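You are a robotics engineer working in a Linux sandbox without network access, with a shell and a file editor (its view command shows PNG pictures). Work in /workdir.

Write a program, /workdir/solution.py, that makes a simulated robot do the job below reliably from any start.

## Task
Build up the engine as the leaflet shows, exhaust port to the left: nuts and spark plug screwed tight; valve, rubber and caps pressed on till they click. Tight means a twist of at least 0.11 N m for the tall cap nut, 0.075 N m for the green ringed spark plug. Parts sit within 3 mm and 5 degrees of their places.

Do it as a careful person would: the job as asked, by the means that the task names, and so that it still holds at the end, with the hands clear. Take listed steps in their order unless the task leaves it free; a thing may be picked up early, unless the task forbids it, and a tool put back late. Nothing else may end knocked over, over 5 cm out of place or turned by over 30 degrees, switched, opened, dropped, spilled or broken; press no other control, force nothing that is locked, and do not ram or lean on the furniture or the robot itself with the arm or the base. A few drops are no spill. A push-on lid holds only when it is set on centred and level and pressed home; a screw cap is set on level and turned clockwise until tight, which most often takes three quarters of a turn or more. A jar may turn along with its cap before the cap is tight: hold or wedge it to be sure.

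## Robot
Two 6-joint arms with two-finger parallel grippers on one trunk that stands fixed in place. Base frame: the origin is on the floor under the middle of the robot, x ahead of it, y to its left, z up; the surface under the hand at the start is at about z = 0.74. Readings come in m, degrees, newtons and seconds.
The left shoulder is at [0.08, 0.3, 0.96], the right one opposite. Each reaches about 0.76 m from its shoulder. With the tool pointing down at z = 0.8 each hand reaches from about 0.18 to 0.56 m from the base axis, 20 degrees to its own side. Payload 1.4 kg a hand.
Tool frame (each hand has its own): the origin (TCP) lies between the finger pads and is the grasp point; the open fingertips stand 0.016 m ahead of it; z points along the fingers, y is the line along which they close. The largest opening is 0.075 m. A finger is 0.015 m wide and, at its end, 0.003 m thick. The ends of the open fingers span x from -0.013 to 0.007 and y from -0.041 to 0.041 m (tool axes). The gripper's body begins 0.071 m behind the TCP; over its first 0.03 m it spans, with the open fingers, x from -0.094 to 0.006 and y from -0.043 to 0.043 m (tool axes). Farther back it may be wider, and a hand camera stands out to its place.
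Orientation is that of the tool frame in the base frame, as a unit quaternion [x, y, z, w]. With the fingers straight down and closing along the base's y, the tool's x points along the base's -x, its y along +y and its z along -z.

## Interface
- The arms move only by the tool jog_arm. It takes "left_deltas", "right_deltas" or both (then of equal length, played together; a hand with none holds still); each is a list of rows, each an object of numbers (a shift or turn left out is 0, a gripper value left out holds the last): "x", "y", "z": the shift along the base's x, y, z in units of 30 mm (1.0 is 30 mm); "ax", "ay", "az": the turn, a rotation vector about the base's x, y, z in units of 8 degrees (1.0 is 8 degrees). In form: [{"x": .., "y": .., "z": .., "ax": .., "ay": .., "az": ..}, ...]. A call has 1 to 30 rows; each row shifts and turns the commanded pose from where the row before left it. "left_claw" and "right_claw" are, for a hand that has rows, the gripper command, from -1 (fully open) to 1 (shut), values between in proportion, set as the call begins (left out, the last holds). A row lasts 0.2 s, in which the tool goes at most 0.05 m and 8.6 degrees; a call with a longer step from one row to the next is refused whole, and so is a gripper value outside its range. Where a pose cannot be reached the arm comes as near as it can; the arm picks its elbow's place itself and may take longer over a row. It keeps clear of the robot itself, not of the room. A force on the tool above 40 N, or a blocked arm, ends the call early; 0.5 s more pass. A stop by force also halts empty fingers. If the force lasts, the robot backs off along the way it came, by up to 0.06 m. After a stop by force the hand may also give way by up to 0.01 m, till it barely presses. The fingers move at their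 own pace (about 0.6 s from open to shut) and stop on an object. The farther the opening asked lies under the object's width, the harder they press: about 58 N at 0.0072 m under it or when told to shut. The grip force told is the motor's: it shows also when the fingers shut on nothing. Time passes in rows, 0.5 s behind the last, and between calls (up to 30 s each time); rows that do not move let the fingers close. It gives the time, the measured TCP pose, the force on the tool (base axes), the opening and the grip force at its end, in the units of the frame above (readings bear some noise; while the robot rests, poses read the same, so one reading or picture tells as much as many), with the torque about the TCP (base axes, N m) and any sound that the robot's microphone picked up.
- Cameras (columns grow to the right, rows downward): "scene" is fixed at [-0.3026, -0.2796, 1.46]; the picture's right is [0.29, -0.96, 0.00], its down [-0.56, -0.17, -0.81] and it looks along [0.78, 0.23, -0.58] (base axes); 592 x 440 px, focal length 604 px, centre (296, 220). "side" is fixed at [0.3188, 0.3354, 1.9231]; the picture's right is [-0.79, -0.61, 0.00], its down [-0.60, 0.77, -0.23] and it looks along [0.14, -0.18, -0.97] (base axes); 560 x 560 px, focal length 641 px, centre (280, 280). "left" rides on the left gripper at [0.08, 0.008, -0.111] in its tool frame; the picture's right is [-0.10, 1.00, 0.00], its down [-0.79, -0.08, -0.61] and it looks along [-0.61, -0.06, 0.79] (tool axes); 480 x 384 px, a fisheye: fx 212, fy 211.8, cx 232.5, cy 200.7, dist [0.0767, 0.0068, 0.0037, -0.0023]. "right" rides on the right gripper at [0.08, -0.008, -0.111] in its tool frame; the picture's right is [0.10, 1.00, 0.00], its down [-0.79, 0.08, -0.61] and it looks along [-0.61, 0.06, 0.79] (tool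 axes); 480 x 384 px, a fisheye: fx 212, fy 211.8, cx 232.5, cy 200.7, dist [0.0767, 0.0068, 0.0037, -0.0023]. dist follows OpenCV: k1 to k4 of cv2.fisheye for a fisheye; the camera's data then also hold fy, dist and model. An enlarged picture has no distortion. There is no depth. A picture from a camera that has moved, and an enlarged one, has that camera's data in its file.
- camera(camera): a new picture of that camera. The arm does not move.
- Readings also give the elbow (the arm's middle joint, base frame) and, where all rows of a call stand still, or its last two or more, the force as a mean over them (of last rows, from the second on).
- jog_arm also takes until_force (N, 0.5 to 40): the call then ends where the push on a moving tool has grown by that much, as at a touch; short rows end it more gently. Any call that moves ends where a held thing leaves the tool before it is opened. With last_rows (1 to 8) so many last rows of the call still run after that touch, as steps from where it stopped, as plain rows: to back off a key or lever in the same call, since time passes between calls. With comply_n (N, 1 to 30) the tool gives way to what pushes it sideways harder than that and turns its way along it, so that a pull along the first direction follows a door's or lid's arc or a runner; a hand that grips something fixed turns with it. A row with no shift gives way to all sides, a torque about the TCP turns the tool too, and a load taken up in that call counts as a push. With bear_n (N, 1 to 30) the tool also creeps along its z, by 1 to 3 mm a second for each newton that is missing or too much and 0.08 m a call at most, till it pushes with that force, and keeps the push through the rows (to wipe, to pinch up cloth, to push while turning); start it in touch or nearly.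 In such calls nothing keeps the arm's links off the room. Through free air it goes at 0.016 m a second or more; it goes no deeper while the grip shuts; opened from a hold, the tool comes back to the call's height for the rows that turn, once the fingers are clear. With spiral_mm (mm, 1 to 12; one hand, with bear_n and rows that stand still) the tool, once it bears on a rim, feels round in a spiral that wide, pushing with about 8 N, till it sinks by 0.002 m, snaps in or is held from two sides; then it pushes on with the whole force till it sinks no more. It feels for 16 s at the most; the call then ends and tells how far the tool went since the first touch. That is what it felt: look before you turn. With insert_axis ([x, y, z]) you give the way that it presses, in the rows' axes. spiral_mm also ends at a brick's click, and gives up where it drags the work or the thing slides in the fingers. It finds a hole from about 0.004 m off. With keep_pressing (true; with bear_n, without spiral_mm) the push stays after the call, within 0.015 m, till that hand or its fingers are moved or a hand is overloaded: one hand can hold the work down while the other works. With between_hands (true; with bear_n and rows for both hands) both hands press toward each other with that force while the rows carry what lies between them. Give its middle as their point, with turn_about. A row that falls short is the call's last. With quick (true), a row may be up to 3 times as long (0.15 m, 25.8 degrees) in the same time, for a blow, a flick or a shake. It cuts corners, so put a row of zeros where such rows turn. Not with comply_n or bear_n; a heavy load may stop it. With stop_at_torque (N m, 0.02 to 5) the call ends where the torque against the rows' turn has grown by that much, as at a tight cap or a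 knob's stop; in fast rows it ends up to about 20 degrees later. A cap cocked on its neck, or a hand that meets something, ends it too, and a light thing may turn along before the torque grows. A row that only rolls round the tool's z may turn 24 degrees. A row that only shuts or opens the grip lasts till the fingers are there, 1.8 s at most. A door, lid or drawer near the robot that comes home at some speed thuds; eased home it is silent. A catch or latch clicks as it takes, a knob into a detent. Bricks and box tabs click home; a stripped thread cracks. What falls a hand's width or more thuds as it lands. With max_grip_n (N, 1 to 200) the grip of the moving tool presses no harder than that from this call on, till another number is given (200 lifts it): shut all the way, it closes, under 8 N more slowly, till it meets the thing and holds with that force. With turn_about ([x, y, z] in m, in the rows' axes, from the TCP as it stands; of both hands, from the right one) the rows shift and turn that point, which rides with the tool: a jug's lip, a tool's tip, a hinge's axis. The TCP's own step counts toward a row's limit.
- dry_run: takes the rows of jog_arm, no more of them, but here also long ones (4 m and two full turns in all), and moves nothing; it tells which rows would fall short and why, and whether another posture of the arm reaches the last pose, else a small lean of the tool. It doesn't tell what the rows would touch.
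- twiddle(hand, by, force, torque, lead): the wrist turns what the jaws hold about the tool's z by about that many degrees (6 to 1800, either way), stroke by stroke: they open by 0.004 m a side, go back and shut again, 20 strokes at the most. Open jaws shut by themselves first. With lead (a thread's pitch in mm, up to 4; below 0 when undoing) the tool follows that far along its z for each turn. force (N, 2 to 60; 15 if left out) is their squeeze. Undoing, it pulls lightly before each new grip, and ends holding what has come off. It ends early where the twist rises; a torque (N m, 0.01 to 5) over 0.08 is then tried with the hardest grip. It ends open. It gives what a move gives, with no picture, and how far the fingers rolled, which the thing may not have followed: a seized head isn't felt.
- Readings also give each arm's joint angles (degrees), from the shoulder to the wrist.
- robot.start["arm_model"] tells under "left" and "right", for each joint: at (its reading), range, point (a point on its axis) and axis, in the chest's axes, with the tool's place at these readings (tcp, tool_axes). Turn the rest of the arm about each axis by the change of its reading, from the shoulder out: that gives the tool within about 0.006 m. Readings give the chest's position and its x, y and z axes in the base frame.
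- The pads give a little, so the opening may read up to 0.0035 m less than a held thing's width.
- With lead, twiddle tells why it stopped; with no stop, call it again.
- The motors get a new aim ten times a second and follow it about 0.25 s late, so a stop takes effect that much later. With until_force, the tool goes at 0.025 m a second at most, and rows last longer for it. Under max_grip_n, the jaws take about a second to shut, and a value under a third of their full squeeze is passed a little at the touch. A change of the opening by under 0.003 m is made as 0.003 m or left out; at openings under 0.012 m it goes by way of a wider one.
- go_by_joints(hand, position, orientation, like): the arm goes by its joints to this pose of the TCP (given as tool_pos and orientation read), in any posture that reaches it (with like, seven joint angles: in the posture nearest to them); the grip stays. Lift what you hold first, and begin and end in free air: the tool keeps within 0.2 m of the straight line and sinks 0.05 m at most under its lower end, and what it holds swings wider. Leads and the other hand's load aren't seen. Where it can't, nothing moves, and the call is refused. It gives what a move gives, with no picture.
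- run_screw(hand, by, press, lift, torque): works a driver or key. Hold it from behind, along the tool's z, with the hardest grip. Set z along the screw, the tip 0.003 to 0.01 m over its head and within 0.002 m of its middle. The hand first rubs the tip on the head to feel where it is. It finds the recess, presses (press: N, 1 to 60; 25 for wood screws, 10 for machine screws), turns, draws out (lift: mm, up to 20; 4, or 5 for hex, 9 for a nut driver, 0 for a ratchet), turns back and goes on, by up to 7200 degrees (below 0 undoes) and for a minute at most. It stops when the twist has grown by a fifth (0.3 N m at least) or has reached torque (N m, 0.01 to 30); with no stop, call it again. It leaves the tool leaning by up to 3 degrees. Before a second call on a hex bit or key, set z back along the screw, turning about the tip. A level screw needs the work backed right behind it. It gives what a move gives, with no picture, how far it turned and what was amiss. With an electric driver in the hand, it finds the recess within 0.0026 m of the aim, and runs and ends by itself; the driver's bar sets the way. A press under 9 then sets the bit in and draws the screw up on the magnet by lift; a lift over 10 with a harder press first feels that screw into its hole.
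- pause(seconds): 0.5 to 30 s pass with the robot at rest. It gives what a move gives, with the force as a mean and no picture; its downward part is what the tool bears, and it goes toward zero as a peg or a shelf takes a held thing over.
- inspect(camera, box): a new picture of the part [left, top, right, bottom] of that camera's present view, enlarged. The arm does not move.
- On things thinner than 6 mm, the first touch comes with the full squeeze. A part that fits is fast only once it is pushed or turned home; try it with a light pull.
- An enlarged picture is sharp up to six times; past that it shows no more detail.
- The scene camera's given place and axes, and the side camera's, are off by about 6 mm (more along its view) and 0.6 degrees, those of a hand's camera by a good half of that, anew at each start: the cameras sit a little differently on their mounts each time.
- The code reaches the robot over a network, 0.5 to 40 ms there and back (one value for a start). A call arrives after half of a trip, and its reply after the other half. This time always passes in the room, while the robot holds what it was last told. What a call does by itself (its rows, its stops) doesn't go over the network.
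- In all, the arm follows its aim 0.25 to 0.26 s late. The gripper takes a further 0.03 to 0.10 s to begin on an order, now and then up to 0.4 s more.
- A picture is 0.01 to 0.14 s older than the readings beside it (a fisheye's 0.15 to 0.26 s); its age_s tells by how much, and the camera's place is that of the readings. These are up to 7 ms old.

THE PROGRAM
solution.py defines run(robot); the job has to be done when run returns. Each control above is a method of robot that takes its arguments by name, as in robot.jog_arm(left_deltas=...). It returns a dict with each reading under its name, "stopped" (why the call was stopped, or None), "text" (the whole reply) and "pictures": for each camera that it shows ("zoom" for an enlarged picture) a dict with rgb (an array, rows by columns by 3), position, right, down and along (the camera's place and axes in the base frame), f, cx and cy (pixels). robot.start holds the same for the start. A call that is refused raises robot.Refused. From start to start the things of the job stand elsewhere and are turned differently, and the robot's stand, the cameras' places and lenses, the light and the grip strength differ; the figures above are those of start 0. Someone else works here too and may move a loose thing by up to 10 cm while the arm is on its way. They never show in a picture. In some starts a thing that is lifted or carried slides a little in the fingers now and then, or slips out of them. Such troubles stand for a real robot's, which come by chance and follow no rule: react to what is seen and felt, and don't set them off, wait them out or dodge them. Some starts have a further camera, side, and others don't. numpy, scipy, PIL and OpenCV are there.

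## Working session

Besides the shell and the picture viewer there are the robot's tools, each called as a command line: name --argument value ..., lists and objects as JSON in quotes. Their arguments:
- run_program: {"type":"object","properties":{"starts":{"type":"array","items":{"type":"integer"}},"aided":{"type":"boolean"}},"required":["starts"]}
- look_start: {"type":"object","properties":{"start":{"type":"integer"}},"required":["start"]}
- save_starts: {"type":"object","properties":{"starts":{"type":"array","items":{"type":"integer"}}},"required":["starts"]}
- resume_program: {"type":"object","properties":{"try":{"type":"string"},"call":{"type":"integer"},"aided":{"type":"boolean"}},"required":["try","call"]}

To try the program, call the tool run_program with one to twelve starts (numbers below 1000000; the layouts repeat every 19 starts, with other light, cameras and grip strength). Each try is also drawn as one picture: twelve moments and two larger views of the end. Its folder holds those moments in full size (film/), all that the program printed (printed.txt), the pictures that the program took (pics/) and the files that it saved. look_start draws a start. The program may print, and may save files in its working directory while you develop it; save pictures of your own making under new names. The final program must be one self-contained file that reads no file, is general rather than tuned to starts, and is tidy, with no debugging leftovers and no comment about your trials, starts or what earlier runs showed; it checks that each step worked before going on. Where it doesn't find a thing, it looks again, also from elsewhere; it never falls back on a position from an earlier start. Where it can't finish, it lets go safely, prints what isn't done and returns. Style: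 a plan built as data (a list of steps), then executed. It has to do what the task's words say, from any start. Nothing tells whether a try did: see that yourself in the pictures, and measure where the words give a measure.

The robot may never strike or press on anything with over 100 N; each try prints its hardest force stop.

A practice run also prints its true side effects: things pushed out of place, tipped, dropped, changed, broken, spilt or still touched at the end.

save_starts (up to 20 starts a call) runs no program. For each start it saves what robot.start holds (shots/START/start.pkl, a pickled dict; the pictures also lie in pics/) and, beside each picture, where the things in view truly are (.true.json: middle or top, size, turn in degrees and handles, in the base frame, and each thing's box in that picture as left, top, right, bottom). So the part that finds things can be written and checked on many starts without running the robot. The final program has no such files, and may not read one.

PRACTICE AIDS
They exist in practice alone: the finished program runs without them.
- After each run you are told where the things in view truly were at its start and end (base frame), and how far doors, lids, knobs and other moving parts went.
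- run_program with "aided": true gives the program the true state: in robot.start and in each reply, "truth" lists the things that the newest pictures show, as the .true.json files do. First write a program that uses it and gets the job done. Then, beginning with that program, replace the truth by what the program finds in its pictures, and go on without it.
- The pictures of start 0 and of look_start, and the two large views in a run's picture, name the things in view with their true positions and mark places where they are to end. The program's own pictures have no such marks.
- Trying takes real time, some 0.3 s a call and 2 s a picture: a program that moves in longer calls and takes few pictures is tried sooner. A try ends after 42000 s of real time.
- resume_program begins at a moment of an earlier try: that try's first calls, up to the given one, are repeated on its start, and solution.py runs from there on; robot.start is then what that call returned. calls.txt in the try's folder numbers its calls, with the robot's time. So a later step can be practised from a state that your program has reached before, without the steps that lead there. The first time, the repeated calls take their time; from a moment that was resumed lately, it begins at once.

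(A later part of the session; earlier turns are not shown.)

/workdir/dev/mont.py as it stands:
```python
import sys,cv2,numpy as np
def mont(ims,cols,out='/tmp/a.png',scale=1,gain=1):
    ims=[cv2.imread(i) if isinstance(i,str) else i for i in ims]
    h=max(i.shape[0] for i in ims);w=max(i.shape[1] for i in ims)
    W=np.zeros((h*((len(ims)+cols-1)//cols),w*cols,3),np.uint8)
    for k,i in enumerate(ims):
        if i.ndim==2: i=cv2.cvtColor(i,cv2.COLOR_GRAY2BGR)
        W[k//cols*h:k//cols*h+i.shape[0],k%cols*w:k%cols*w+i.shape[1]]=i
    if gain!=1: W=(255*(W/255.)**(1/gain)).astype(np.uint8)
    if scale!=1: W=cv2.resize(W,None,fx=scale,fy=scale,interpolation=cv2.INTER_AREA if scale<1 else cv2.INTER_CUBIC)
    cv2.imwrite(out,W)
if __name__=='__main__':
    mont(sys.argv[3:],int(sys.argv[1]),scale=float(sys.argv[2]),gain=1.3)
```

run_program --starts '[0,2,4,16,14,13,37,11]' --aided true

```text
start 0: the program ran to its end; ended at 4 s after 22 calls; force stops 0; side effects: none; picture: runs/005_start0/film.png
truly, at the start (base frame, m): base gasket middle [0.546, 0.226, 0.755], turned -135.0 degrees; copper head gasket middle [0.631, 0.312, 0.755], turned -135.0 degrees; finned barrel middle [0.677, 0.128, 0.777], turned -108.0 degrees; cylinder head middle [0.797, 0.244, 0.756], turned -70.0 degrees; hollow dowel middle [0.549, 0.329, 0.748], turned 131.0 degrees; hollow dowel middle [0.577, -0.137, 0.748], turned -74.0 degrees; thick washer middle [0.412, 0.118, 0.756], turned -135.0 degrees; thick washer middle [0.377, 0.083, 0.756], turned -135.0 degrees; thick washer middle [0.342, 0.047, 0.756], turned -135.0 degrees; thick washer middle [0.306, 0.012, 0.756], turned -135.0 degrees; tall cap nut middle [0.446, 0.052, 0.754], turned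 167.0 degrees; tall cap nut middle [0.337, 0.097, 0.747], turned -22.0 degrees; tall cap nut middle [0.412, 0.011, 0.754], turned 81.0 degrees; tall cap nut middle [0.253, -0.034, 0.752], turned -47.0 degrees; green ringed spark plug middle [0.323, -0.139, 0.757], turned -135.0 degrees; plug cap middle [0.477, -0.206, 0.75], turned 31.0 degrees
truly, at the end (base frame, m): base gasket middle [0.546, 0.226, 0.755], turned -135.0 degrees; copper head gasket middle [0.631, 0.312, 0.755], turned -135.0 degrees; finned barrel middle [0.677, 0.128, 0.777], turned -108.0 degrees; cylinder head middle [0.797, 0.244, 0.756], turned -70.0 degrees; hollow dowel middle [0.549, 0.329, 0.748], turned 131.0 degrees; hollow dowel middle [0.577, -0.137, 0.748], turned -74.0 degrees; thick washer middle [0.412, 0.118, 0.756], turned -135.0 degrees; thick washer middle [0.377, 0.083, 0.756], turned -135.0 degrees; thick washer middle [0.342, 0.047, 0.756], turned -135.0 degrees; thick washer middle [0.306, 0.012, 0.756], turned -135.0 degrees; tall cap nut middle [0.446, 0.052, 0.754], turned 167.0 degrees; tall cap nut middle [0.337, 0.097, 0.747], turned -22.0 degrees; tall cap nut middle [0.412, 0.011, 0.754], turned 81.0 degrees; tall cap nut middle [0.253, -0.034, 0.752], turned -47.0 degrees; green ringed spark plug middle [0.323, -0.139, 0.757], turned -135.0 degrees; plug cap middle [0.477, -0.206, 0.75], turned 31.0 degrees

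start 2: the program ran to its end; ended at 5 s after 16 calls; force stops 0; side effects: none; picture: runs/005_start2/film.png
truly, at the start (base frame, m): base gasket middle [0.362, 0.07, 0.755], turned -90.0 degrees; copper head gasket middle [0.362, 0.19, 0.755], turned -90.0 degrees; finned barrel middle [0.56, -0.003, 0.777], turned -106.0 degrees; cylinder head middle [0.535, 0.171, 0.756], turned 133.0 degrees; hollow dowel middle [0.435, 0.264, 0.748], turned -134.0 degrees; hollow dowel middle [0.602, -0.404, 0.748], turned 145.0 degrees; thick washer middle [0.358, -0.075, 0.756], turned -90.0 degrees; thick washer middle [0.358, -0.125, 0.756], turned -90.0 degrees; thick washer middle [0.358, -0.175, 0.756], turned -90.0 degrees; thick washer middle [0.358, -0.225, 0.756], turned -90.0 degrees; tall cap nut middle [0.316, -0.056, 0.747], turned -10.0 degrees; tall cap nut middle [0.443, -0.1, 0.751], turned 112.0 degrees; tall cap nut middle [0.455, -0.188, 0.747], turned 177.0 degrees; tall cap nut middle [0.307, -0.313, 0.747], turned 61.0 degrees; green ringed spark plug middle [0.506, -0.37, 0.75], turned -115.0 degrees; plug cap middle [0.708, -0.264, 0.75], turned 58.0 degrees
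truly, at the end (base frame, m): base gasket middle [0.362, 0.07, 0.755], turned -90.0 degrees; copper head gasket middle [0.362, 0.19, 0.755], turned -90.0 degrees; finned barrel middle [0.56, -0.003, 0.777], turned -106.0 degrees; cylinder head middle [0.535, 0.171, 0.756], turned 133.0 degrees; hollow dowel middle [0.435, 0.264, 0.748], turned -134.0 degrees; hollow dowel middle [0.602, -0.404, 0.748], turned 145.0 degrees; thick washer middle [0.358, -0.075, 0.756], turned -90.0 degrees; thick washer middle [0.358, -0.125, 0.756], turned -90.0 degrees; thick washer middle [0.358, -0.175, 0.756], turned -90.0 degrees; thick washer middle [0.358, -0.225, 0.756], turned -90.0 degrees; tall cap nut middle [0.316, -0.056, 0.747], turned -10.0 degrees; tall cap nut middle [0.443, -0.1, 0.751], turned 112.0 degrees; tall cap nut middle [0.455, -0.188, 0.747], turned 177.0 degrees; tall cap nut middle [0.307, -0.313, 0.747], turned 61.0 degrees; green ringed spark plug middle [0.506, -0.37, 0.75], turned -115.0 degrees; plug cap middle [0.708, -0.264, 0.75], turned 58.0 degrees

start 4: the program ran to its end; ended at 5 s after 22 calls; force stops 0; side effects: none; picture: runs/005_start4/film.png
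truly, at the start (base frame, m): base gasket middle [0.569, 0.177, 0.755], turned -125.0 degrees; copper head gasket middle [0.637, 0.275, 0.755], turned -125.0 degrees; finned barrel middle [0.659, -0.001, 0.777], turned -9.0 degrees; cylinder head middle [0.751, 0.141, 0.756], turned -94.0 degrees; hollow dowel middle [0.561, 0.042, 0.748], turned -7.0 degrees; hollow dowel middle [0.341, 0.056, 0.748], turned 175.0 degrees; thick washer middle [0.448, 0.083, 0.756], turned -135.0 degrees; thick washer middle [0.412, 0.047, 0.756], turned -135.0 degrees; thick washer middle [0.377, 0.012, 0.756], turned -135.0 degrees; thick washer middle [0.342, -0.023, 0.756], turned -135.0 degrees; tall cap nut middle [0.433, 0.14, 0.747], turned 21.0 degrees; tall cap nut middle [0.442, 0.018, 0.761], turned -135.0 degrees; tall cap nut middle [0.421, -0.037, 0.754], turned -42.0 degrees; tall cap nut middle [0.373, -0.082, 0.754], turned -158.0 degrees; green ringed spark plug middle [0.326, -0.17, 0.75], turned 35.0 degrees; plug cap middle [0.509, -0.366, 0.75], turned -61.0 degrees
truly, at the end (base frame, m): base gasket middle [0.569, 0.177, 0.755], turned -125.0 degrees; copper head gasket middle [0.637, 0.275, 0.755], turned -125.0 degrees; finned barrel middle [0.659, -0.001, 0.777], turned -9.0 degrees; cylinder head middle [0.751, 0.141, 0.756], turned -94.0 degrees; hollow dowel middle [0.561, 0.042, 0.748], turned -7.0 degrees; hollow dowel middle [0.341, 0.056, 0.748], turned 175.0 degrees; thick washer middle [0.448, 0.083, 0.756], turned -135.0 degrees; thick washer middle [0.412, 0.047, 0.756], turned -135.0 degrees; thick washer middle [0.377, 0.012, 0.756], turned -135.0 degrees; thick washer middle [0.342, -0.023, 0.756], turned -135.0 degrees; tall cap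 nut middle [0.433, 0.14, 0.747], turned 21.0 degrees; tall cap nut middle [0.442, 0.018, 0.761], turned -135.0 degrees; tall cap nut middle [0.421, -0.037, 0.754], turned -42.0 degrees; tall cap nut middle [0.373, -0.082, 0.754], turned -158.0 degrees; green ringed spark plug middle [0.326, -0.17, 0.75], turned 35.0 degrees; plug cap middle [0.509, -0.366, 0.75], turned -61.0 degrees

start 16: the program ran to its end; ended at 5 s after 19 calls; force stops 0; side effects: none; picture: runs/005_start16/film.png
truly, at the start (base frame, m): base gasket middle [0.28, 0.164, 0.755], turned -97.0 degrees; copper head gasket middle [0.296, 0.283, 0.755], turned -97.0 degrees; finned barrel middle [0.44, 0.126, 0.777], turned 118.0 degrees; cylinder head middle [0.441, 0.286, 0.756], turned -80.0 degrees; hollow dowel middle [0.488, 0.005, 0.754], turned -15.0 degrees; hollow dowel middle [0.213, 0.069, 0.748], turned 175.0 degrees; thick washer middle [0.258, 0.025, 0.756], turned -90.0 degrees; thick washer middle [0.258, -0.025, 0.756], turned -90.0 degrees; thick washer middle [0.258, -0.075, 0.756], turned -90.0 degrees; thick washer middle [0.258, -0.125, 0.756], turned -90.0 degrees; tall cap nut middle [0.346, 0.045, 0.747], turned -179.0 degrees; tall cap nut middle [0.346, -0.067, 0.746], turned -166.0 degrees; tall cap nut middle [0.298, -0.101, 0.754], turned 91.0 degrees; tall cap nut middle [0.328, -0.135, 0.754], turned 5.0 degrees; green ringed spark plug middle [0.529, -0.198, 0.753], turned 0.0 degrees; plug cap middle [0.306, -0.273, 0.75], turned 166.0 degrees
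truly, at the end (base frame, m): base gasket middle [0.28, 0.164, 0.755], turned -97.0 degrees; copper head gasket middle [0.296, 0.283, 0.755], turned -97.0 degrees; finned barrel middle [0.44, 0.126, 0.777], turned 118.0 degrees; cylinder head middle [0.441, 0.286, 0.756], turned -80.0 degrees; hollow dowel middle [0.488, 0.005, 0.754], turned -15.0 degrees; hollow dowel middle [0.213, 0.069, 0.748], turned 175.0 degrees; thick washer middle [0.258, 0.025, 0.756], turned -90.0 degrees; thick washer middle [0.258, -0.025, 0.756], turned -90.0 degrees; thick washer middle [0.258, -0.075, 0.756], turned -90.0 degrees; thick washer middle [0.258, -0.125, 0.756], turned -90.0 degrees; tall cap nut middle [0.346, 0.045, 0.747], turned -179.0 degrees; tall cap nut middle [0.346, -0.067, 0.746], turned -166.0 degrees; tall cap nut middle [0.298, -0.101, 0.754], turned 91.0 degrees; tall cap nut middle [0.328, -0.135, 0.754], turned 5.0 degrees; green ringed spark plug middle [0.529, -0.198, 0.753], turned 0.0 degrees; plug cap middle [0.306, -0.273, 0.75], turned 166.0 degrees

start 14: the program ran to its end; ended at 5 s after 25 calls; force stops 0; side effects: none; picture: runs/005_start14/film.png
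truly, at the start (base frame, m): base gasket middle [0.521, 0.106, 0.755], turned -141.0 degrees; copper head gasket middle [0.615, 0.182, 0.755], turned -141.0 degrees; finned barrel middle [0.652, 0.009, 0.777], turned -103.0 degrees; cylinder head middle [0.77, 0.098, 0.756], turned 45.0 degrees; hollow dowel middle [0.677, 0.29, 0.748], turned -165.0 degrees; hollow dowel middle [0.547, -0.214, 0.748], turned 101.0 degrees; thick washer middle [0.382, 0.042, 0.756], turned -138.0 degrees; thick washer middle [0.345, 0.008, 0.756], turned -138.0 degrees; thick washer middle [0.308, -0.025, 0.756], turned -138.0 degrees; thick washer middle [0.27, -0.059, 0.756], turned -138.0 degrees; tall cap nut middle [0.583, -0.11, 0.753], turned -104.0 degrees; tall cap nut middle [0.416, -0.053, 0.746], turned -73.0 degrees; tall cap nut middle [0.39, -0.111, 0.75], turned 50.0 degrees; tall cap nut middle [0.314, -0.115, 0.754], turned 26.0 degrees; green ringed spark plug middle [0.395, -0.451, 0.749], turned -180.0 degrees; plug cap middle [0.465, -0.337, 0.75], turned -145.0 degrees
truly, at the end (base frame, m): base gasket middle [0.521, 0.106, 0.755], turned -141.0 degrees; copper head gasket middle [0.615, 0.182, 0.755], turned -141.0 degrees; finned barrel middle [0.652, 0.009, 0.777], turned -103.0 degrees; cylinder head middle [0.77, 0.098, 0.756], turned 45.0 degrees; hollow dowel middle [0.677, 0.29, 0.748], turned -165.0 degrees; hollow dowel middle [0.547, -0.214, 0.748], turned 101.0 degrees; thick washer middle [0.382, 0.042, 0.756], turned -138.0 degrees; thick washer middle [0.345, 0.008, 0.756], turned -138.0 degrees; thick washer middle [0.308, -0.025, 0.756], turned -138.0 degrees; thick washer middle [0.27, -0.059, 0.756], turned -138.0 degrees; tall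 cap nut middle [0.583, -0.11, 0.753], turned -104.0 degrees; tall cap nut middle [0.416, -0.053, 0.746], turned -73.0 degrees; tall cap nut middle [0.39, -0.111, 0.75], turned 50.0 degrees; tall cap nut middle [0.314, -0.115, 0.754], turned 26.0 degrees; green ringed spark plug middle [0.395, -0.451, 0.749], turned -180.0 degrees; plug cap middle [0.465, -0.337, 0.75], turned -145.0 degrees

start 13: the program ran to its end; ended at 5 s after 28 calls; force stops 0; side effects: none; picture: runs/005_start13/film.png
truly, at the start (base frame, m): base gasket middle [0.304, 0.174, 0.755], turned -77.0 degrees; copper head gasket middle [0.276, 0.291, 0.755], turned -77.0 degrees; finned barrel middle [0.466, 0.135, 0.777], turned 27.0 degrees; cylinder head middle [0.418, 0.378, 0.756], turned 168.0 degrees; hollow dowel middle [0.606, 0.166, 0.748], turned -130.0 degrees; hollow dowel middle [0.214, -0.06, 0.748], turned 166.0 degrees; thick washer middle [0.258, 0.025, 0.756], turned -90.0 degrees; thick washer middle [0.258, -0.025, 0.756], turned -90.0 degrees; thick washer middle [0.258, -0.075, 0.756], turned -90.0 degrees; thick washer middle [0.258, -0.125, 0.756], turned -90.0 degrees; tall cap nut middle [0.367, 0.064, 0.747], turned -84.0 degrees; tall cap nut middle [0.356, -0.118, 0.747], turned -4.0 degrees; tall cap nut middle [0.333, -0.152, 0.754], turned -129.0 degrees; tall cap nut middle [0.224, -0.168, 0.751], turned -77.0 degrees; green ringed spark plug middle [0.481, -0.411, 0.771], turned -129.0 degrees; plug cap middle [0.632, -0.34, 0.75], turned 157.0 degrees
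truly, at the end (base frame, m): base gasket middle [0.304, 0.174, 0.755], turned -77.0 degrees; copper head gasket middle [0.276, 0.291, 0.755], turned -77.0 degrees; finned barrel middle [0.466, 0.135, 0.777], turned 27.0 degrees; cylinder head middle [0.418, 0.378, 0.756], turned 168.0 degrees; hollow dowel middle [0.606, 0.166, 0.748], turned -130.0 degrees; hollow dowel middle [0.214, -0.06, 0.748], turned 166.0 degrees; thick washer middle [0.258, 0.025, 0.756], turned -90.0 degrees; thick washer middle [0.258, -0.025, 0.756], turned -90.0 degrees; thick washer middle [0.258, -0.075, 0.756], turned -90.0 degrees; thick washer middle [0.258, -0.125, 0.756], turned -90.0 degrees; tall cap nut middle [0.367, 0.064, 0.747], turned -84.0 degrees; tall cap nut middle [0.356, -0.118, 0.747], turned -4.0 degrees; tall cap nut middle [0.333, -0.152, 0.754], turned -129.0 degrees; tall cap nut middle [0.224, -0.168, 0.751], turned -77.0 degrees; green ringed spark plug middle [0.481, -0.411, 0.771], turned -129.0 degrees; plug cap middle [0.632, -0.34, 0.75], turned 157.0 degrees

start 37: the program ran to its end; ended at 5 s after 22 calls; force stops 0; side effects: none; picture: runs/005_start37/film.png
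truly, at the start (base frame, m): base gasket middle [0.352, 0.232, 0.755], turned -79.0 degrees; copper head gasket middle [0.33, 0.349, 0.755], turned -79.0 degrees; finned barrel middle [0.641, -0.035, 0.777], turned -178.0 degrees; cylinder head middle [0.481, 0.403, 0.756], turned 16.0 degrees; hollow dowel middle [0.352, 0.037, 0.756], turned -62.0 degrees; thick washer middle [0.308, 0.075, 0.756], turned -90.0 degrees; thick washer middle [0.308, 0.025, 0.756], turned -90.0 degrees; thick washer middle [0.308, -0.025, 0.756], turned -90.0 degrees; thick washer middle [0.308, -0.075, 0.756], turned -90.0 degrees; tall cap nut middle [0.383, 0.042, 0.754], turned -104.0 degrees; tall cap nut middle [0.249, 0.004, 0.747], turned 149.0 degrees; tall cap nut middle [0.346, -0.243, 0.747], turned 138.0 degrees; tall cap nut middle [0.42, -0.093, 0.753], turned -128.0 degrees; green ringed spark plug middle [0.477, -0.233, 0.749], turned 71.0 degrees; plug cap middle [0.559, -0.224, 0.75], turned -36.0 degrees; reed valve middle [0.711, -0.244, 0.762], turned 76.0 degrees
truly, at the end (base frame, m): base gasket middle [0.352, 0.232, 0.755], turned -79.0 degrees; copper head gasket middle [0.33, 0.349, 0.755], turned -79.0 degrees; finned barrel middle [0.641, -0.035, 0.777], turned -178.0 degrees; cylinder head middle [0.481, 0.403, 0.756], turned 16.0 degrees; hollow dowel middle [0.352, 0.037, 0.756], turned -62.0 degrees; thick washer middle [0.308, 0.075, 0.756], turned -90.0 degrees; thick washer middle [0.308, 0.025, 0.756], turned -90.0 degrees; thick washer middle [0.308, -0.025, 0.756], turned -90.0 degrees; thick washer middle [0.308, -0.075, 0.756], turned -90.0 degrees; tall cap nut middle [0.383, 0.042, 0.754], turned -104.0 degrees; tall cap nut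 middle [0.249, 0.004, 0.747], turned 149.0 degrees; tall cap nut middle [0.346, -0.243, 0.747], turned 138.0 degrees; tall cap nut middle [0.42, -0.093, 0.753], turned -128.0 degrees; green ringed spark plug middle [0.477, -0.233, 0.749], turned 71.0 degrees; plug cap middle [0.559, -0.224, 0.75], turned -36.0 degrees; reed valve middle [0.711, -0.244, 0.762], turned 76.0 degrees

start 11: the program ran to its end; ended at 5 s after 28 calls; force stops 0; side effects: none; picture: runs/005_start11/film.png
truly, at the start (base frame, m): base gasket middle [0.545, 0.182, 0.755], turned -135.0 degrees; copper head gasket middle [0.631, 0.266, 0.755], turned -135.0 degrees; finned barrel middle [0.638, 0.054, 0.777], turned 82.0 degrees; cylinder head middle [0.807, 0.23, 0.756], turned -84.0 degrees; hollow dowel middle [0.443, 0.21, 0.748], turned -46.0 degrees; hollow dowel middle [0.26, -0.03, 0.756], turned -85.0 degrees; thick washer middle [0.412, 0.118, 0.756], turned -135.0 degrees; thick washer middle [0.377, 0.083, 0.756], turned -135.0 degrees; thick washer middle [0.342, 0.047, 0.756], turned -135.0 degrees; thick washer middle [0.306, 0.012, 0.756], turned -135.0 degrees; tall cap nut middle [0.461, 0.061, 0.754], turned 119.0 degrees; tall cap nut middle [0.354, 0.139, 0.747], turned -13.0 degrees; tall cap nut middle [0.374, -0.022, 0.754], turned -112.0 degrees; tall cap nut middle [0.23, -0.099, 0.747], turned 80.0 degrees; green ringed spark plug middle [0.29, -0.294, 0.791], turned -121.0 degrees; plug cap middle [0.276, -0.196, 0.75], turned -126.0 degrees
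truly, at the end (base frame, m): base gasket middle [0.545, 0.182, 0.755], turned -135.0 degrees; copper head gasket middle [0.631, 0.266, 0.755], turned -135.0 degrees; finned barrel middle [0.638, 0.054, 0.777], turned 82.0 degrees; cylinder head middle [0.807, 0.23, 0.756], turned -84.0 degrees; hollow dowel middle [0.443, 0.21, 0.748], turned -46.0 degrees; hollow dowel middle [0.26, -0.03, 0.756], turned -85.0 degrees; thick washer middle [0.412, 0.118, 0.756], turned -135.0 degrees; thick washer middle [0.377, 0.083, 0.756], turned -135.0 degrees; thick washer middle [0.342, 0.047, 0.756], turned -135.0 degrees; thick washer middle [0.306, 0.012, 0.756], turned -135.0 degrees; tall cap nut middle [0.461, 0.061, 0.754], turned 119.0 degrees; tall cap nut middle [0.354, 0.139, 0.747], turned -13.0 degrees; tall cap nut middle [0.374, -0.022, 0.754], turned -112.0 degrees; tall cap nut middle [0.23, -0.099, 0.747], turned 80.0 degrees; green ringed spark plug middle [0.29, -0.294, 0.791], turned -121.0 degrees; plug cap middle [0.276, -0.196, 0.75], turned -126.0 degrees
```

```bash
cd /workdir; ls runs; du -sh runs
```

```text
002_start0
003_start0
005_start0
005_start11
005_start13
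005_start14
005_start16
005_start2
005_start37
005_start4
255M	runs
```

```bash
cd /workdir/dev; cat > tri.py <<'E'
import json,numpy as np
np.set_printoptions(precision=1,suppress=True)
def cam(n): return {k:np.array(v) for k,v in json.load(open(f'../runs/003_start0/pics/{n:03d}_zoom.json')).items()}
def ray(n,u,v):
    c=cam(n);d=c['along']+c['right']*(u-c['cx'])/c['f']+c['down']*(v-c['cy'])/c['f'];return c['position'],d/np.linalg.norm(d)
def tri(a,b):
    A=0;B=0
    for o,d in (ray(*a),ray(*b)):
        M=np.eye(3)-np.outer(d,d);A=A+M;B=B+M@o
    return np.linalg.solve(A,B)
def onz(a,z):
    o,d=ray(*a);return o+d*(z-o[2])/d[2]
P=dict(topNR=tri((49,503,254),(57,249,37)),baseNR=tri((49,463,371),(57,250,318)),cNL=tri((49,272,391),(57,152,207)),cFR=tri((49,436,189),(57,434,255)),
 piston=tri((49,366,240),(57,292,116)),pNL=tri((50,172,262),(58,363,109)),pFL=tri((50,157,149),(58,481,66)),pFR=tri((50,252,141),(58,536,123)),pNR=tri((50,268,254),(58,418,168)),
 boss=tri((50,394,217),(58,518,248)),plFR=tri((50,448,46),(59,552,367)),bolt=tri((50,424,73),(59,497,341)))
o=(P['cNL']+P['cFR'])/2;o[2]=P['plFR'][2]-.006
ex=P['boss']-o;ex[2]=0;ex/=np.linalg.norm(ex);R=np.c_[ex,np.cross([0,0,1],ex),[0,0,1]]
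print(o*1000,np.degrees(np.arctan2(ex[1],ex[0])))
L=lambda p:(p-o)@R*1000
for k,p in P.items(): print(k,L(p))
zp=P['plFR'][2];zd=P['cNL'][2]
for k,a,z in [('plFL',(49,59,197),zp),('plNR',(50,523,477),zp),('boltFL',(49,94,217),zp+.004),('deckL',(49,208,290),zd),('deckF',(49,330,158),zd),('deckR',(49,495,280),zd),('deckN',(49,370,424),zd),
 ('boreL',(49,267,290),zd),('boreN',(49,365,373),zd),('pistL',(49,295,243),P['piston'][2]),('cbL',(49,254,391),zd),('studL',(49,491,254),P['topNR'][2]),
 ('pockoL',(50,128,210),P['pNL'][2]),('pockoF',(50,195,120),P['pNL'][2]),('pockoR',(50,293,200),P['pNL'][2]),('pockoN',(50,220,284),P['pNL'][2]),('bossoL',(50,350,219),P['boss'][2]),('bossiL',(50,364,219),P['boss'][2])]:
    print(k,L(onz(a,z)))
print('thread',L(tri((49,501,282),(57,249,92))))
E
python3 tri.py
python3 - <<'E'
import pickle,glob
seen=set()
for f in glob.glob('/workdir/runs/005_*/data.pkl'):
    for t in pickle.load(open(f,'rb'))[1]:
        if t['name'] not in seen or 'valve' in t['name'] or 'filler' in t['name'] or 'oil' in t['name']:
            seen.add(t['name']);print(f[17:25],{k:v for k,v in t.items() if k!='box'})
E
```

```text
[499.  -70.2 734.6] -139.9325553750868
topNR [ 30.9 -28.  189.5]
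baseNR [ 31.  -27.   95.1]
cNL [-26.7 -31.7  95.5]
cFR [26.7 31.7 95.8]
piston [ -0.3  -0.5 135.8]
pNL [ 72.2 -11.3  88.8]
pFL [70.2 25.1 90.1]
pFR [99.1 26.4 91.5]
pNR [101.3  -9.8  90. ]
boss [140.1   0.   90.6]
plFR [183.6  92.7   6. ]
bolt [173.5  81.1  11.2]
plFL [-85.1  68.6   6. ]
plNR [193.7 -58.8   6. ]
boltFL [-74.1  59.5  10. ]
deckL [-44.4  -0.5  95.5]
deckF [-5.2 40.6 95.5]
deckR [42.1 -0.6 95.5]
deckN [  1.8 -44.8  95.5]
boreL [-26.6  -1.2  95.5]
boreN [  1.3 -28.7  95.5]
pistL [-21.3  -2.7 135.8]
cbL [-32.3 -33.1  95.5]
studL [ 27.3 -29.5 189.5]
pockoL [59.9  4.6 88.8]
pockoF [82.3 32.9 88.8]
pockoR [110.1   5.9  88.8]
pockoN [ 85.9 -20.2  88.8]
bossoL [126.5  -1.6  90.6]
bossiL [130.7  -1.8  90.6]
thread [ 32.5 -29.1 172.9]
_start13 {'name': 'base gasket', 'centre': [0.304, 0.174, 0.755], 'size': [0.086, 0.086, 0.002], 'yaw': -77.0, 'tilt': 0, 'foot_top_z': [0.754, 0.755]}
_start13 {'name': 'copper head gasket', 'centre': [0.276, 0.291, 0.755], 'size': [0.08, 0.08, 0.002], 'yaw': -77.0, 'tilt': 0, 'foot_top_z': [0.754, 0.755]}
_start13 {'name': 'finned barrel', 'centre': [0.466, 0.135, 0.777], 'size': [0.115, 0.094, 0.074], 'yaw': 27.0, 'tilt': 0, 'foot_top_z': [0.74, 0.814]}
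_start13 {'name': 'cylinder head', 'centre': [0.418, 0.378, 0.756], 'size': [0.094, 0.094, 0.032], 'yaw': 168.0, 'tilt': 0, 'foot_top_z': [0.74, 0.772]}
_start13 {'name': 'hollow dowel', 'centre': [0.606, 0.166, 0.748], 'size': [0.01, 0.01, 0.016], 'yaw': -130.0, 'tilt': 0, 'foot_top_z': [0.74, 0.756]}
_start13 {'name': 'thick washer', 'centre': [0.258, 0.025, 0.756], 'size': [0.016, 0.016, 0.002], 'yaw': -90.0, 'tilt': 0, 'foot_top_z': [0.755, 0.757]}
_start13 {'name': 'tall cap nut', 'centre': [0.367, 0.064, 0.747], 'size': [0.015, 0.013, 0.026], 'yaw': -84.0, 'tilt': 90, 'foot_top_z': [0.74, 0.753]}
_start13 {'name': 'green ringed spark plug', 'centre': [0.481, -0.411, 0.771], 'size': [0.021, 0.024, 0.069], 'yaw': -129.0, 'tilt': 38, 'foot_top_z': [0.734, 0.807]}
_start13 {'name': 'plug cap', 'centre': [0.632, -0.34, 0.75], 'size': [0.021, 0.021, 0.046], 'yaw': 157.0, 'tilt': 90, 'foot_top_z': [0.74, 0.761]}
_start37 {'name': 'reed valve', 'centre': [0.711, -0.244, 0.762], 'size': [0.044, 0.048, 0.044], 'yaw': 76.0, 'tilt': 0, 'foot_top_z': [0.74, 0.784]}
```

```bash
mkdir -p /workdir/src && cd /workdir/src && cat > a_geometry.py <<'E'
import itertools
import math

import cv2
import numpy as np
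from scipy.spatial import ConvexHull
from scipy.spatial.transform import Rotation

cv2.setNumThreads(1)

MM = 1e-3
DEG = math.pi / 180
TABLE = 0.74
X, Y, Z = np.eye(3)


class Trouble(Exception):
    """A step did not come out as it should."""


# ---------------------------------------------------------------- geometry

def unit(v):
    return v / np.maximum(np.linalg.norm(v, axis=-1, keepdims=True), 1e-12)


def norm(v):
    return float(np.linalg.norm(v))


def wrap(angle, period=2 * math.pi):
    return (angle + period / 2) % period - period / 2


def rot(vector):
    return cv2.Rodrigues(np.asarray(vector, float))[0]


def rotvec(matrix):
    return Rotation.from_matrix(matrix).as_rotvec()


def pose(position=(0, 0, 0), matrix=None):
    T = np.eye(4)
    T[:3, 3] = position
    if matrix is not None:
        T[:3, :3] = matrix
    return T


def turn(axis, angle):
    return pose(matrix=rot(np.asarray(axis, float) * angle))


def inv(T):
    return pose(-T[:3, :3].T @ T[:3, 3], T[:3, :3].T)


def apply(T, points):
    return np.asarray(points, float) @ T[:3, :3].T + T[:3, 3]


def shifted(T, by):
    return pose(T[:3, 3] + by, T[:3, :3])


def about(point, matrix):
    """The motion that turns everything round a point."""
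    return pose(point - matrix @ point, matrix)


def nudge(T, step):
    """T moved by a shift and a turn given in its own axes."""
    return T @ pose(step[:3], rot(step[3:]))


def between(A, B):
    """The step, in A's axes, that nudges A to B."""
    D = inv(A) @ B
    return np.r_[D[:3, 3], rotvec(D[:3, :3])]


def gap(A, B):
    """The shift and the turn from A to B, in base axes."""
    return np.r_[B[:3, 3] - A[:3, 3], rotvec(B[:3, :3] @ A[:3, :3].T)]


def blend(A, B, share):
    step = gap(A, B) * share
    return pose(A[:3, 3] + step[:3], rot(step[3:]) @ A[:3, :3])


def swing(a, b):
    """The least turn that takes direction a to direction b."""
    axis = np.cross(a, b)
    return rot(unit(axis) * math.atan2(norm(axis), float(np.dot(a, b))))


def angle(a, b):
    return math.atan2(norm(np.cross(a, b)), float(np.dot(a, b)))


def heading(v):
    return math.atan2(v[1], v[0])


def compass(yaw):
    return np.array([math.cos(yaw), math.sin(yaw), 0.0])


def polygon(radius, corners, phase=0.0):
    a = phase + np.arange(corners) * 2 * math.pi / corners
    return radius * np.c_[np.cos(a), np.sin(a)]


def rounded(width, depth, radius, steps=4):
    """The outline of a rectangle with round corners."""
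    points = []
    for k, (sx, sy) in enumerate([(1, 1), (-1, 1), (-1, -1), (1, -1)]):
        a = (k + np.linspace(0, 1, steps + 1 if radius else 1)) * math.pi / 2
        points.append(np.c_[sx * (width / 2 - radius) + radius * np.cos(a),
                            sy * (depth / 2 - radius) + radius * np.sin(a)])
    return np.vstack(points)


def level(outline, z):
    return np.c_[outline, np.full(len(outline), float(z))]


def at(x=0.0, y=0.0, z=0.0, axis=Z):
    """A place in a shape (mm), with its z along the given axis."""
    return pose((x, y, z), swing(Z, np.asarray(axis, float)))


HERE = at()


class Shape:
    """A rigid thing, drawn in mm: its sharp edges, its round flanks and convex solids with colours."""

    def __init__(self, spacing):
        self.spacing = spacing
        self.edge_list, self.flank_list, self.hulls, self.colours = [], [], [], []

    def count(self, length, least=1):
        return max(least, round(length / self.spacing))

    def line(self, a, b, place=HERE):
        a, b = apply(place, [a, b])
        n = self.count(norm(b - a))
        share = (np.arange(n)[:, None] + 0.5) / n
        self.edge_list.append(np.c_[(a + share * (b - a)) * MM, np.tile(unit(b - a), (n, 1))])

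    def loop(self, outline, z, place=HERE):
        points = level(outline, z)
        for a, b in zip(points, np.roll(points, -1, 0)):
            self.line(a, b, place)

    def ring(self, radius, z, place=HERE):
        circle = polygon(1.0, self.count(2 * math.pi * radius, 12), 0.1)
        along = level(circle @ [[0, 1], [-1, 0]], 0) @ place[:3, :3].T
        self.edge_list.append(np.c_[apply(place, level(circle * radius, z)) * MM, along])

    def flank(self, low, high, place=HERE):
        """The outline of a cone between two (radius, z) pairs; it depends on the viewpoint."""
        n = self.count(abs(high[1] - low[1]))
        share = (np.arange(n) + 0.5) / n
        radius, z = (low[k] + share * (high[k] - low[k]) for k in (0, 1))
        slope = (high[0] - low[0]) / (high[1] - low[1])
        self.flank_list.append(np.c_[apply(place, np.outer(z, Z)) * MM, np.tile(place[:3, 2], (n, 1)),
                                     radius * MM, np.full(n, slope)])

    def solid(self, points, colour, place=HERE):
        self.hulls.append(apply(place, points) * MM)
        self.colours.append(colour)

    def box(self, low, high, colour, place=HERE):
        self.solid(list(itertools.product(*zip(low, high))), colour, place)

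    def lathe(self, profile, colour, place=HERE, rings=None):
        """A convex turned piece through (radius, z) pairs."""
        for k, (radius, z) in enumerate(profile):
            if rings is None or k in rings:
                self.ring(radius, z, place)
        for low, high in zip(profile, profile[1:]):
            if abs(high[1] - low[1]) > 1.5:
                self.flank(low, high, place)
        self.solid(np.vstack([level(polygon(r, 16), z) for r, z in profile]), colour, place)

    def prism(self, outline, low, high, colour, place=HERE, loops=(0, 1), uprights=True):
        for k in loops:
            self.loop(outline, (low, high)[k], place)
        if uprights:
            for x, y in outline:
                self.line((x, y, low), (x, y, high), place)
        self.solid(np.vstack([level(outline, low), level(outline, high)]), colour, place)

    def slab(self, width, depth, radius, low, high, colour, place=HERE, loops=(0, 1)):
        """A block with round upright corners."""
        self.prism(rounded(width, depth, radius), low, high, colour, place, loops, uprights=False)
        if high - low > 4:
            for x, y in rounded(width - 2 * radius, depth - 2 * radius, 0):
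                self.flank((radius, low), (radius, high), place @ at(x, y))

    def finish(self):
        self.edges = np.vstack(self.edge_list + [np.zeros((0, 6))])
        self.flanks = np.vstack(self.flank_list + [np.zeros((0, 8))])
        faces = []
        for points in self.hulls:
            planes = ConvexHull(points).equations
            faces.append(planes[np.unique(planes.round(4) + 0.0, axis=0, return_index=True)[1]])
        self.planes = np.vstack(faces).astype(np.float32)
        self.first = np.cumsum([0] + [len(f) for f in faces[:-1]])
        self.corners = np.vstack(self.hulls)
        self.middle = (self.corners.min(0) + self.corners.max(0)) / 2
        self.radius = float(np.linalg.norm(self.corners - self.middle, axis=1).max())
        return self

    def outline(self, eye):
        """Points and directions of all edges that may show from the eye, and which of them exist."""
        centre, axis = self.flanks[:, :3], self.flanks[:, 3:6]
        radius, slope = self.flanks[:, 6:7], self.flanks[:, 7:8]
        up = np.sum((eye - centre) * axis, 1, keepdims=True)
        out = eye - centre - up * axis
        far = np.linalg.norm(out, axis=1, keepdims=True) + 1e-9
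        cosine = (radius + slope * up) / far
        exists = np.abs(cosine[:, 0]) < 0.97
        sine = np.sqrt(1 - np.minimum(cosine ** 2, 1))
        radial = [cosine * out / far + sign * sine * np.cross(axis, out / far) for sign in (1, -1)]
        points = np.vstack([self.edges[:, :3]] + [centre + radius * r for r in radial])
        along = np.vstack([self.edges[:, 3:]] + [unit(axis + slope * r) for r in radial])
        return points, along, np.r_[np.ones(len(self.edges), bool), exists, exists]

    def entry(self, eye, points, grow):
        """For each ray from the eye to a point and each solid: the share of the way at which it enters."""
        start = self.planes[:, :3] @ eye.astype(np.float32) + self.planes[:, 3] - np.float32(grow)
        rate = self.planes[:, :3] @ (points - eye).T.astype(np.float32)
        rate[np.abs(rate) < 1e-9] = 1e-9
        share = -start[:, None] / rate
        enter = np.maximum.reduceat(np.where(rate < 0, share, np.float32(0)), self.first)
        leave = np.minimum.reduceat(np.where(rate > 0, share, np.float32(1e9)), self.first)
        return np.where(enter < leave, enter, np.inf)

    def hides(self, eye, points, grow):
        way = points - eye
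        share = np.clip(way @ (self.middle - eye) / np.sum(way * way, 1), 0, 1)
        near = np.linalg.norm(eye + share[:, None] * way - self.middle, axis=1) < self.radius + 2 * max(grow, 0)
        hidden = np.zeros(len(points), bool)
        if near.any():
            hidden[near] = self.entry(eye, points[near], grow).min(0) < 1
        return hidden

    def distance(self, points):
        """About how far each point is outside the shape."""
        far = np.linalg.norm(points - self.middle, axis=1) - self.radius
        near = far < 0.04
        if near.any():
            heights = self.planes[:, :3] @ points[near].T.astype(np.float32) + self.planes[:, 3:]
            far[near] = np.maximum.reduceat(heights, self.first).min(0)
        return far


E
cat > c_vision.py <<'E'
# ---------------------------------------------------------------- fitting shapes to pictures

class Frame:
    """A pose within a parent frame, with what is known of it before a fit."""

    def __init__(self, T, parent=None, shape=None):
        self.T, self.parent, self.shape = T.copy(), parent, shape
        self.prior, self.info, self.spread = self.T, np.zeros((6, 6)), np.zeros((6, 6))

    def world(self):
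        return self.T if self.parent is None else self.parent.world() @ self.T

    def chain(self):
        return [self] + ([] if self.parent is None else self.parent.chain())

    def doubt(self, shift, turn_by, axes=None):
        """Take the pose as known to these standard deviations, along its own axes or the given ones."""
        sigma = np.r_[np.broadcast_to(shift, 3), np.broadcast_to(turn_by, 3)]
        R = np.eye(3) if axes is None else axes.T @ self.world()[:3, :3]
        both = np.kron(np.eye(2), R)
        self.prior, self.info = self.T.copy(), both.T @ np.diag(sigma ** -2.0) @ both
        return self


class View:
    """A pinhole picture, taken from a frame whose axes are right, down and along."""

    def __init__(self, picture, frame):
        self.rgb, self.frame = picture["rgb"], frame
        self.f, self.centre = float(picture["f"]), np.array([picture["cx"], picture["cy"]]) - 0.5
        self.size = np.array(self.rgb.shape[1::-1])
        self.soft = cv2.GaussianBlur(self.rgb.astype(np.float32), (0, 0), 0.7)
        self.maps = {}

    def eye(self):
        return self.frame.world()[:3, 3]

    def project(self, points):
        p = apply(inv(self.frame.world()), points)
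        return p[..., :2] / np.maximum(p[..., 2:], 1e-3) * self.f + self.centre

    def inside(self, pixels, border=3):
        return np.all((pixels >= border) & (pixels < self.size - 1 - border), axis=-1)

    def ray(self, pixels):
        flat = (np.asarray(pixels, float) - self.centre) / self.f
        return unit(np.concatenate([flat, np.ones_like(flat[..., :1])], -1)) @ self.frame.world()[:3, :3].T

    def on_level(self, pixels, z):
        ray = self.ray(pixels)
        return self.eye() + ray * (z - self.eye()[2]) / np.minimum(ray[..., 2:], -1e-3)

    def pixel_size(self, point):
        return float(apply(inv(self.frame.world()), point)[2]) / self.f

    def normals(self, points, along):
        """Pixels of edge points, the normals there, and how squarely each edge is seen."""
        pixels = self.project(points)
        step = self.project(points + along * 1e-4) - pixels
        square = np.linalg.norm(np.cross(unit(points - self.eye()), along), axis=1)
        return pixels, unit(step) @ np.array([[0.0, 1], [-1, 0]]), square

    def steps(self, pixels, normals, reach):
        """The offsets and strengths of colour steps along each normal."""
        offsets = np.arange(-reach - 2, reach + 3, dtype=np.float32)
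        profile = 0
        for side in (-1.2, 0, 1.2):
            centre = pixels + side * normals[:, ::-1] * [1, -1]
            grid = (centre[:, None] + offsets[None, :, None] * normals[:, None]).astype(np.float32)
            profile = profile + cv2.remap(self.soft, grid, None, cv2.INTER_LINEAR,
                                          borderMode=cv2.BORDER_REPLICATE) / 3
        change = np.linalg.norm(profile[:, 2:] - profile[:, :-2], axis=2)
        before, peak, after = change[:, :-2], change[:, 1:-1], change[:, 2:]
        is_peak = (peak > before) & (peak >= after)
        exact = offsets[2:-2] + 0.5 * (after - before) / np.maximum(2 * peak - before - after, 1e-3) * is_peak
        contrast = np.maximum(peak - 2.5, 0) / (profile[:, 2:-2].mean(2) + 40)
        strength = is_peak * contrast / (contrast + 0.06)
        best = np.argsort(-strength, axis=1)[:, :6]
        return np.take_along_axis(exact, best, 1), np.take_along_axis(strength, best, 1)

    def edge_maps(self, shrink):
        """How strongly an edge of each of eight directions lies at or next to each pixel."""
        if shrink not in self.maps:
            small = cv2.resize(self.soft, None, fx=1 / shrink, fy=1 / shrink, interpolation=cv2.INTER_AREA)
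            gx, gy = (cv2.Sobel(small, cv2.CV_32F, k, 1 - k) / 4 for k in (1, 0))
            xx, xy, yy = (np.einsum("ijk,ijk->ij", a, b) for a, b in ((gx, gx), (gx, gy), (gy, gy)))
            contrast = np.maximum(np.sqrt(xx + yy) - 3, 0) / (small.mean(2) + 40)
            strength = contrast / (contrast + 0.1) / (xx + yy + 1e-3) ** 3
            maps = []
            for c, s in polygon(1.0, 16)[:8].astype(np.float32):
                response = strength * (c * c * xx + 2 * c * s * xy + s * s * yy) ** 3
                maps.append(cv2.GaussianBlur(response, (0, 0), 0.7))
            self.maps[shrink] = maps
        return self.maps[shrink]


def unhidden(view, points, covers, owner=None):
    """Which of the points the covering bodies leave in sight."""
    seen = np.ones(len(points), bool)
    for body in covers:
        if not seen.any():
            break
        back = inv(body.world())
        grow = -0.25 * MM if body is owner else getattr(body, "halo", -0.25 * MM)
        seen[seen] = ~body.shape.hides(apply(back, view.eye()), apply(back, points[seen]), grow)
    return seen


def visible(view, body, covers, most, border=4):
    """The edge points of a body that a view shows: their numbers, points and directions in its frame."""
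    T = body.world()
    points, along, exists = body.shape.outline(apply(inv(T), view.eye()))
    pixels, _, square = view.normals(apply(T, points), along @ T[:3, :3].T)
    keep = np.flatnonzero(exists & view.inside(pixels, border) & (square > 0.3))
    keep = keep[thinned(len(keep), 3 * most)]
    keep = keep[unhidden(view, apply(T, points[keep]), [body] + [c for c in covers if c is not body], body)]
    keep = keep[thinned(len(keep), most)]
    return keep, points[keep], along[keep]


def thinned(count, most):
    return np.sort(np.argsort(np.arange(count) * 0.618034 % 1)[:most])


class Trace:
    """The edges of one body in one view, with the colour steps found near them."""

    def __init__(self, view, body, covers, reach, most):
        self.view, self.body = view, body
        self.numbers, self.points, along = visible(view, body, covers, most)
        T = body.world()
        self.pixels, self.normals, _ = view.normals(apply(T, self.points), along @ T[:3, :3].T)
        self.offsets = self.strengths = np.zeros((0, 1))
        if len(self.points):
            self.offsets, self.strengths = view.steps(self.pixels, self.normals, reach)

    def match(self, sigma):
        """The distance from each edge point to its likeliest step, and the belief in that step."""
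        moved = np.sum((self.view.project(apply(self.body.world(), self.points)) - self.pixels) * self.normals, 1)
        errors = self.offsets - moved[:, None]
        belief = self.strengths * np.exp(-0.5 * (errors / sigma) ** 2)
        best = belief.argmax(1)[:, None]
        return np.take_along_axis(errors, best, 1)[:, 0], np.take_along_axis(belief, best, 1)[:, 0]

    def pull(self):
        """The world points, and how a shift of each moves its pixel along the normal."""
        world = apply(self.body.world(), self.points)
        camera = self.view.frame.world()
        p = apply(inv(camera), world)
        slope = np.c_[self.normals, -np.sum(self.normals * p[:, :2], 1) / p[:, 2]] * self.view.f / p[:, 2:]
        return world, slope @ camera[:3, :3].T

    def jacobian(self, free):
        world, slope = self.pull()
        J = np.zeros((len(world), 6 * len(free)))
        for k, frame in enumerate(free):
            sign = (frame in self.body.chain()) - (frame in self.view.frame.chain())
            if sign:
                T = frame.world()
                J[:, 6 * k:6 * k + 6] = sign * np.c_[slope @ T[:3, :3], np.cross(world - T[:3, 3], slope) @ T[:3, :3]]
        return J


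def fit(pairs, free, covers=(), reach=8, most=350):
    """Move the free frames till each (view, body) pair's edges lie on colour steps.

    Gives for each pair the share of its edge points that found a step, and how many there were."""
    evidence = np.zeros((6 * len(free),) * 2)
    for span, sigmas in ((reach, np.geomspace(max(reach * 0.6, 1.6), 1.6, 6)), (4, (1.5, 1.2, 1.0, 0.8, 0.8))):
        traces = [Trace(view, body, covers, span, most) for view, body in pairs]
        for sigma in sigmas:
            evidence, push = np.zeros_like(evidence), np.zeros(len(evidence))
            for trace in traces:
                if len(trace.points):
                    errors, belief = trace.match(sigma)
                    weight = belief / (belief + 0.25) / max(sigma, 1.0) ** 2 / (1 + len(errors) / 150)
                    J = trace.jacobian(free)
                    evidence += J.T @ (J * weight[:, None])
                    push += J.T @ (weight * errors)
            total = evidence.copy()
            for k, frame in enumerate(free):
                own = slice(6 * k, 6 * k + 6)
                total[own, own] += frame.info
                push[own] -= frame.info @ between(frame.prior, frame.T)
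            step = np.linalg.solve(total, push)
            for k, frame in enumerate(free):
                frame.T = nudge(frame.T, step[6 * k:6 * k + 6])
    spread = np.linalg.inv(total)
    for k, frame in enumerate(free):
        frame.spread = spread[6 * k:6 * k + 6, 6 * k:6 * k + 6]
    return [(float(np.mean(np.minimum(t.match(1.2)[1] / 0.5, 1))) if len(t.points) else 0.0, len(t.points))
            for t in traces]


def gather(layers, pixels, reach):
    """The mean of each pixel's layer round that pixel, for every shift up to reach."""
    total = np.zeros((2 * reach + 1,) * 2, np.float32)
    for layer, (u, v) in zip(layers, np.round(pixels).astype(int).tolist()):
        top, left = max(v - reach, 0), max(u - reach, 0)
        patch = layer[top:max(v + reach + 1, 0), left:max(u + reach + 1, 0)]
        top, left = top - v + reach, left - u + reach
        total[top:top + patch.shape[0], left:left + patch.shape[1]] += patch
    return total / max(len(pixels), 1)


def edge_scores(view, pixels, normals, shrink, reach):
    maps = view.edge_maps(shrink)
    direction = np.round(np.arctan2(normals[:, 1], normals[:, 0]) * 8 / math.pi).astype(int) % 8
    return gather([maps[d] for d in direction], (pixels + 0.5) / shrink - 0.5, reach)


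def best_shift(scores, shrink):
    v, u = np.unravel_index(scores.argmax(), scores.shape)
    return float(scores[v, u]), (np.array([u, v]) - len(scores) // 2) * float(shrink)


E
cat > b_shapes.py <<'E'
# ---------------------------------------------------------------- the things (mm)

def engine_shape(p=None):
    g = dict(px0=-80, px1=190, py=75, pz=6, bx0=-70, bx1=180, by=65, br=5.2, bz=10.5, deck=95, dw=86, dr=12, dlow=86,
             st=29, sr=3.5, top=190, thr=173, cb=5.6, bore=27.5, pr=21.5, pch=1.2, ptop=136,
             kx=86, kw=50, kd=54, kr=6, kz=90, kiw=29, kid=36, klow=70, ox=140, oy=-12, oz=90, orr=13.5, oi=9.5,
             gx=140, gz=46, gr=36, gy=35, fz=46, fr=34, fy0=42, fy1=54, wy=31, wz=72, lx=-56, lz=28, lr=10, ly=19, rx=180)
    g.update(p or {})
    globals()['ENG'] = g
    g = type('G', (), g)
    s = Shape(2.5)
    s.prism(rounded(g.px1 - g.px0, 2 * g.py, 0), 0, g.pz, "red", at((g.px0 + g.px1) / 2))
    for x, y in itertools.product((g.bx0, g.bx1), (-g.by, g.by)):
        s.prism(polygon(g.br, 6), g.pz, g.bz, "grey", at(x, y), loops=(1,), uprights=False)
    s.slab(g.dw, g.dw, g.dr, g.dlow, g.deck, "grey", loops=(1,))
    s.box((-40, -40, 10), (40, 40, g.dlow), "grey")
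    s.ring(g.bore, g.deck)
    for x, y in itertools.product((-g.st, g.st), repeat=2):
        s.lathe([(g.sr, g.deck), (g.sr, g.thr)], "black", at(x, y), rings=(1,))
        s.lathe([(g.sr, g.thr), (g.sr, g.top)], "grey", at(x, y), rings=(1,))
        if x * y > 0:
            s.ring(g.cb, g.deck, at(x, y))
    s.lathe([(g.pr, g.deck + 4), (g.pr, g.ptop - g.pch), (g.pr - g.pch, g.ptop)], "grey", rings=(1, 2))
    s.slab(g.kw, g.kd, g.kr, g.klow, g.kz, "grey", at(g.kx), loops=(1,))
    s.loop(rounded(g.kiw, g.kid, 0), g.kz, at(g.kx))
    s.lathe([(g.orr, 76), (g.orr, g.oz)], "grey", at(g.ox, g.oy), rings=(1,))
    s.ring(g.oi, g.oz, at(g.ox, g.oy))
    s.lathe([(g.gr, -g.gy), (g.gr, g.gy)], "grey", at(g.gx, 0, g.gz, Y))
    s.lathe([(g.fr, g.fy0), (g.fr, g.fy1)], "black", at(0, 0, g.fz, -Y))
    s.box((0, -g.wy, 10), (140, g.wy, g.wz), "grey")
    for x in (g.lx, g.rx):
        s.lathe([(g.lr, -g.ly), (g.lr, g.ly)], "grey", at(x, 0, g.lz, Y), rings=())
    return s.finish()


E
cd ../dev; cat > lib.py <<'E'
import glob,pickle,sys,os,time,json
for _f in sorted(glob.glob('/workdir/src/[a-z]_*.py')): exec(compile(open(_f).read(),_f,'exec'))
from mont import mont
np.set_printoptions(precision=2,suppress=True,linewidth=170)
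def campose(P): return pose(P['position'],cv2.Rodrigues(cv2.Rodrigues(np.c_[P['right'],P['down'],P['along']])[0])[0])
def draw(view,bodies,covers=(),most=3000,scale=1,gain=1.3,img=None,col=None):
    im=(255*(view.rgb[...,::-1]/255.)**(1/gain)).astype(np.uint8).copy() if img is None else img
    if scale!=1 and img is None: im=cv2.resize(im,None,fx=scale,fy=scale,interpolation=cv2.INTER_CUBIC)
    for k,b in enumerate(bodies):
        n,p,a=visible(view,b,covers,most,border=0)
        for u,v in (view.project(apply(b.world(),p))+.5)*scale-.5:
            cv2.circle(im,(int(round(u*4)),int(round(v*4))),3,col or [(0,255,0),(255,255,0),(255,0,255),(0,255,255)][k%4],-1,cv2.LINE_AA,2)
    return im
E
cat > t1.py <<'E'
from lib import *
S=engine_shape();print(len(S.edges),len(S.flanks),len(S.planes))
eng=Frame(pose((.499,-.070,.74),rot(Z*-135*DEG)),shape=S).doubt((.01,.01,1e-4),(1e-4,1e-4,.1))
ims=[]
for ns in ((49,50),(57,58,59)):
    Ps=[dict(json.load(open(f'../runs/003_start0/pics/{n:03d}_zoom.json')),rgb=cv2.imread(f'../runs/003_start0/pics/{n:03d}_zoom.png')[...,::-1].copy()) for n in ns]
    cam=Frame(campose(Ps[0])).doubt(.006,.01)
    vs=[View(P,cam) for P in Ps]
    v=vs[0];n,p,a=visible(v,eng,[],300);T=eng.world();px,nm,_=v.normals(apply(T,p),a@T[:3,:3].T)
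    sc,sh=best_shift(edge_scores(v,px,nm,3,30),3);print(sc,sh)
    cam.T=nudge(cam.T,np.r_[0,0,0,sh[1]/v.f,-sh[0]/v.f,0])
    t=time.time();print(fit([(v,eng) for v in vs],[cam]),time.time()-t,between(cam.prior,cam.T)*1000)
    ims+=[draw(v,[eng]) for v in vs]
mont(ims,3)
E
python3 t1.py
```

```text
1698 283 362
0.46310022473335266 [ 0. 12.]
[(0.7537617813580545, 350), (0.6159411803211954, 350)] 0.01975226402282715 [  0.13 -13.39  -7.64 -10.04   0.59  -5.53]
0.5325585603713989 [ 3. 12.]
[(0.6438683686465714, 350), (0.5503332095362261, 350), (0.3661117636414016, 350)] 0.025618553161621094 [ 11.26  -5.31  -1.62  -1.94 -12.21   8.81]
```

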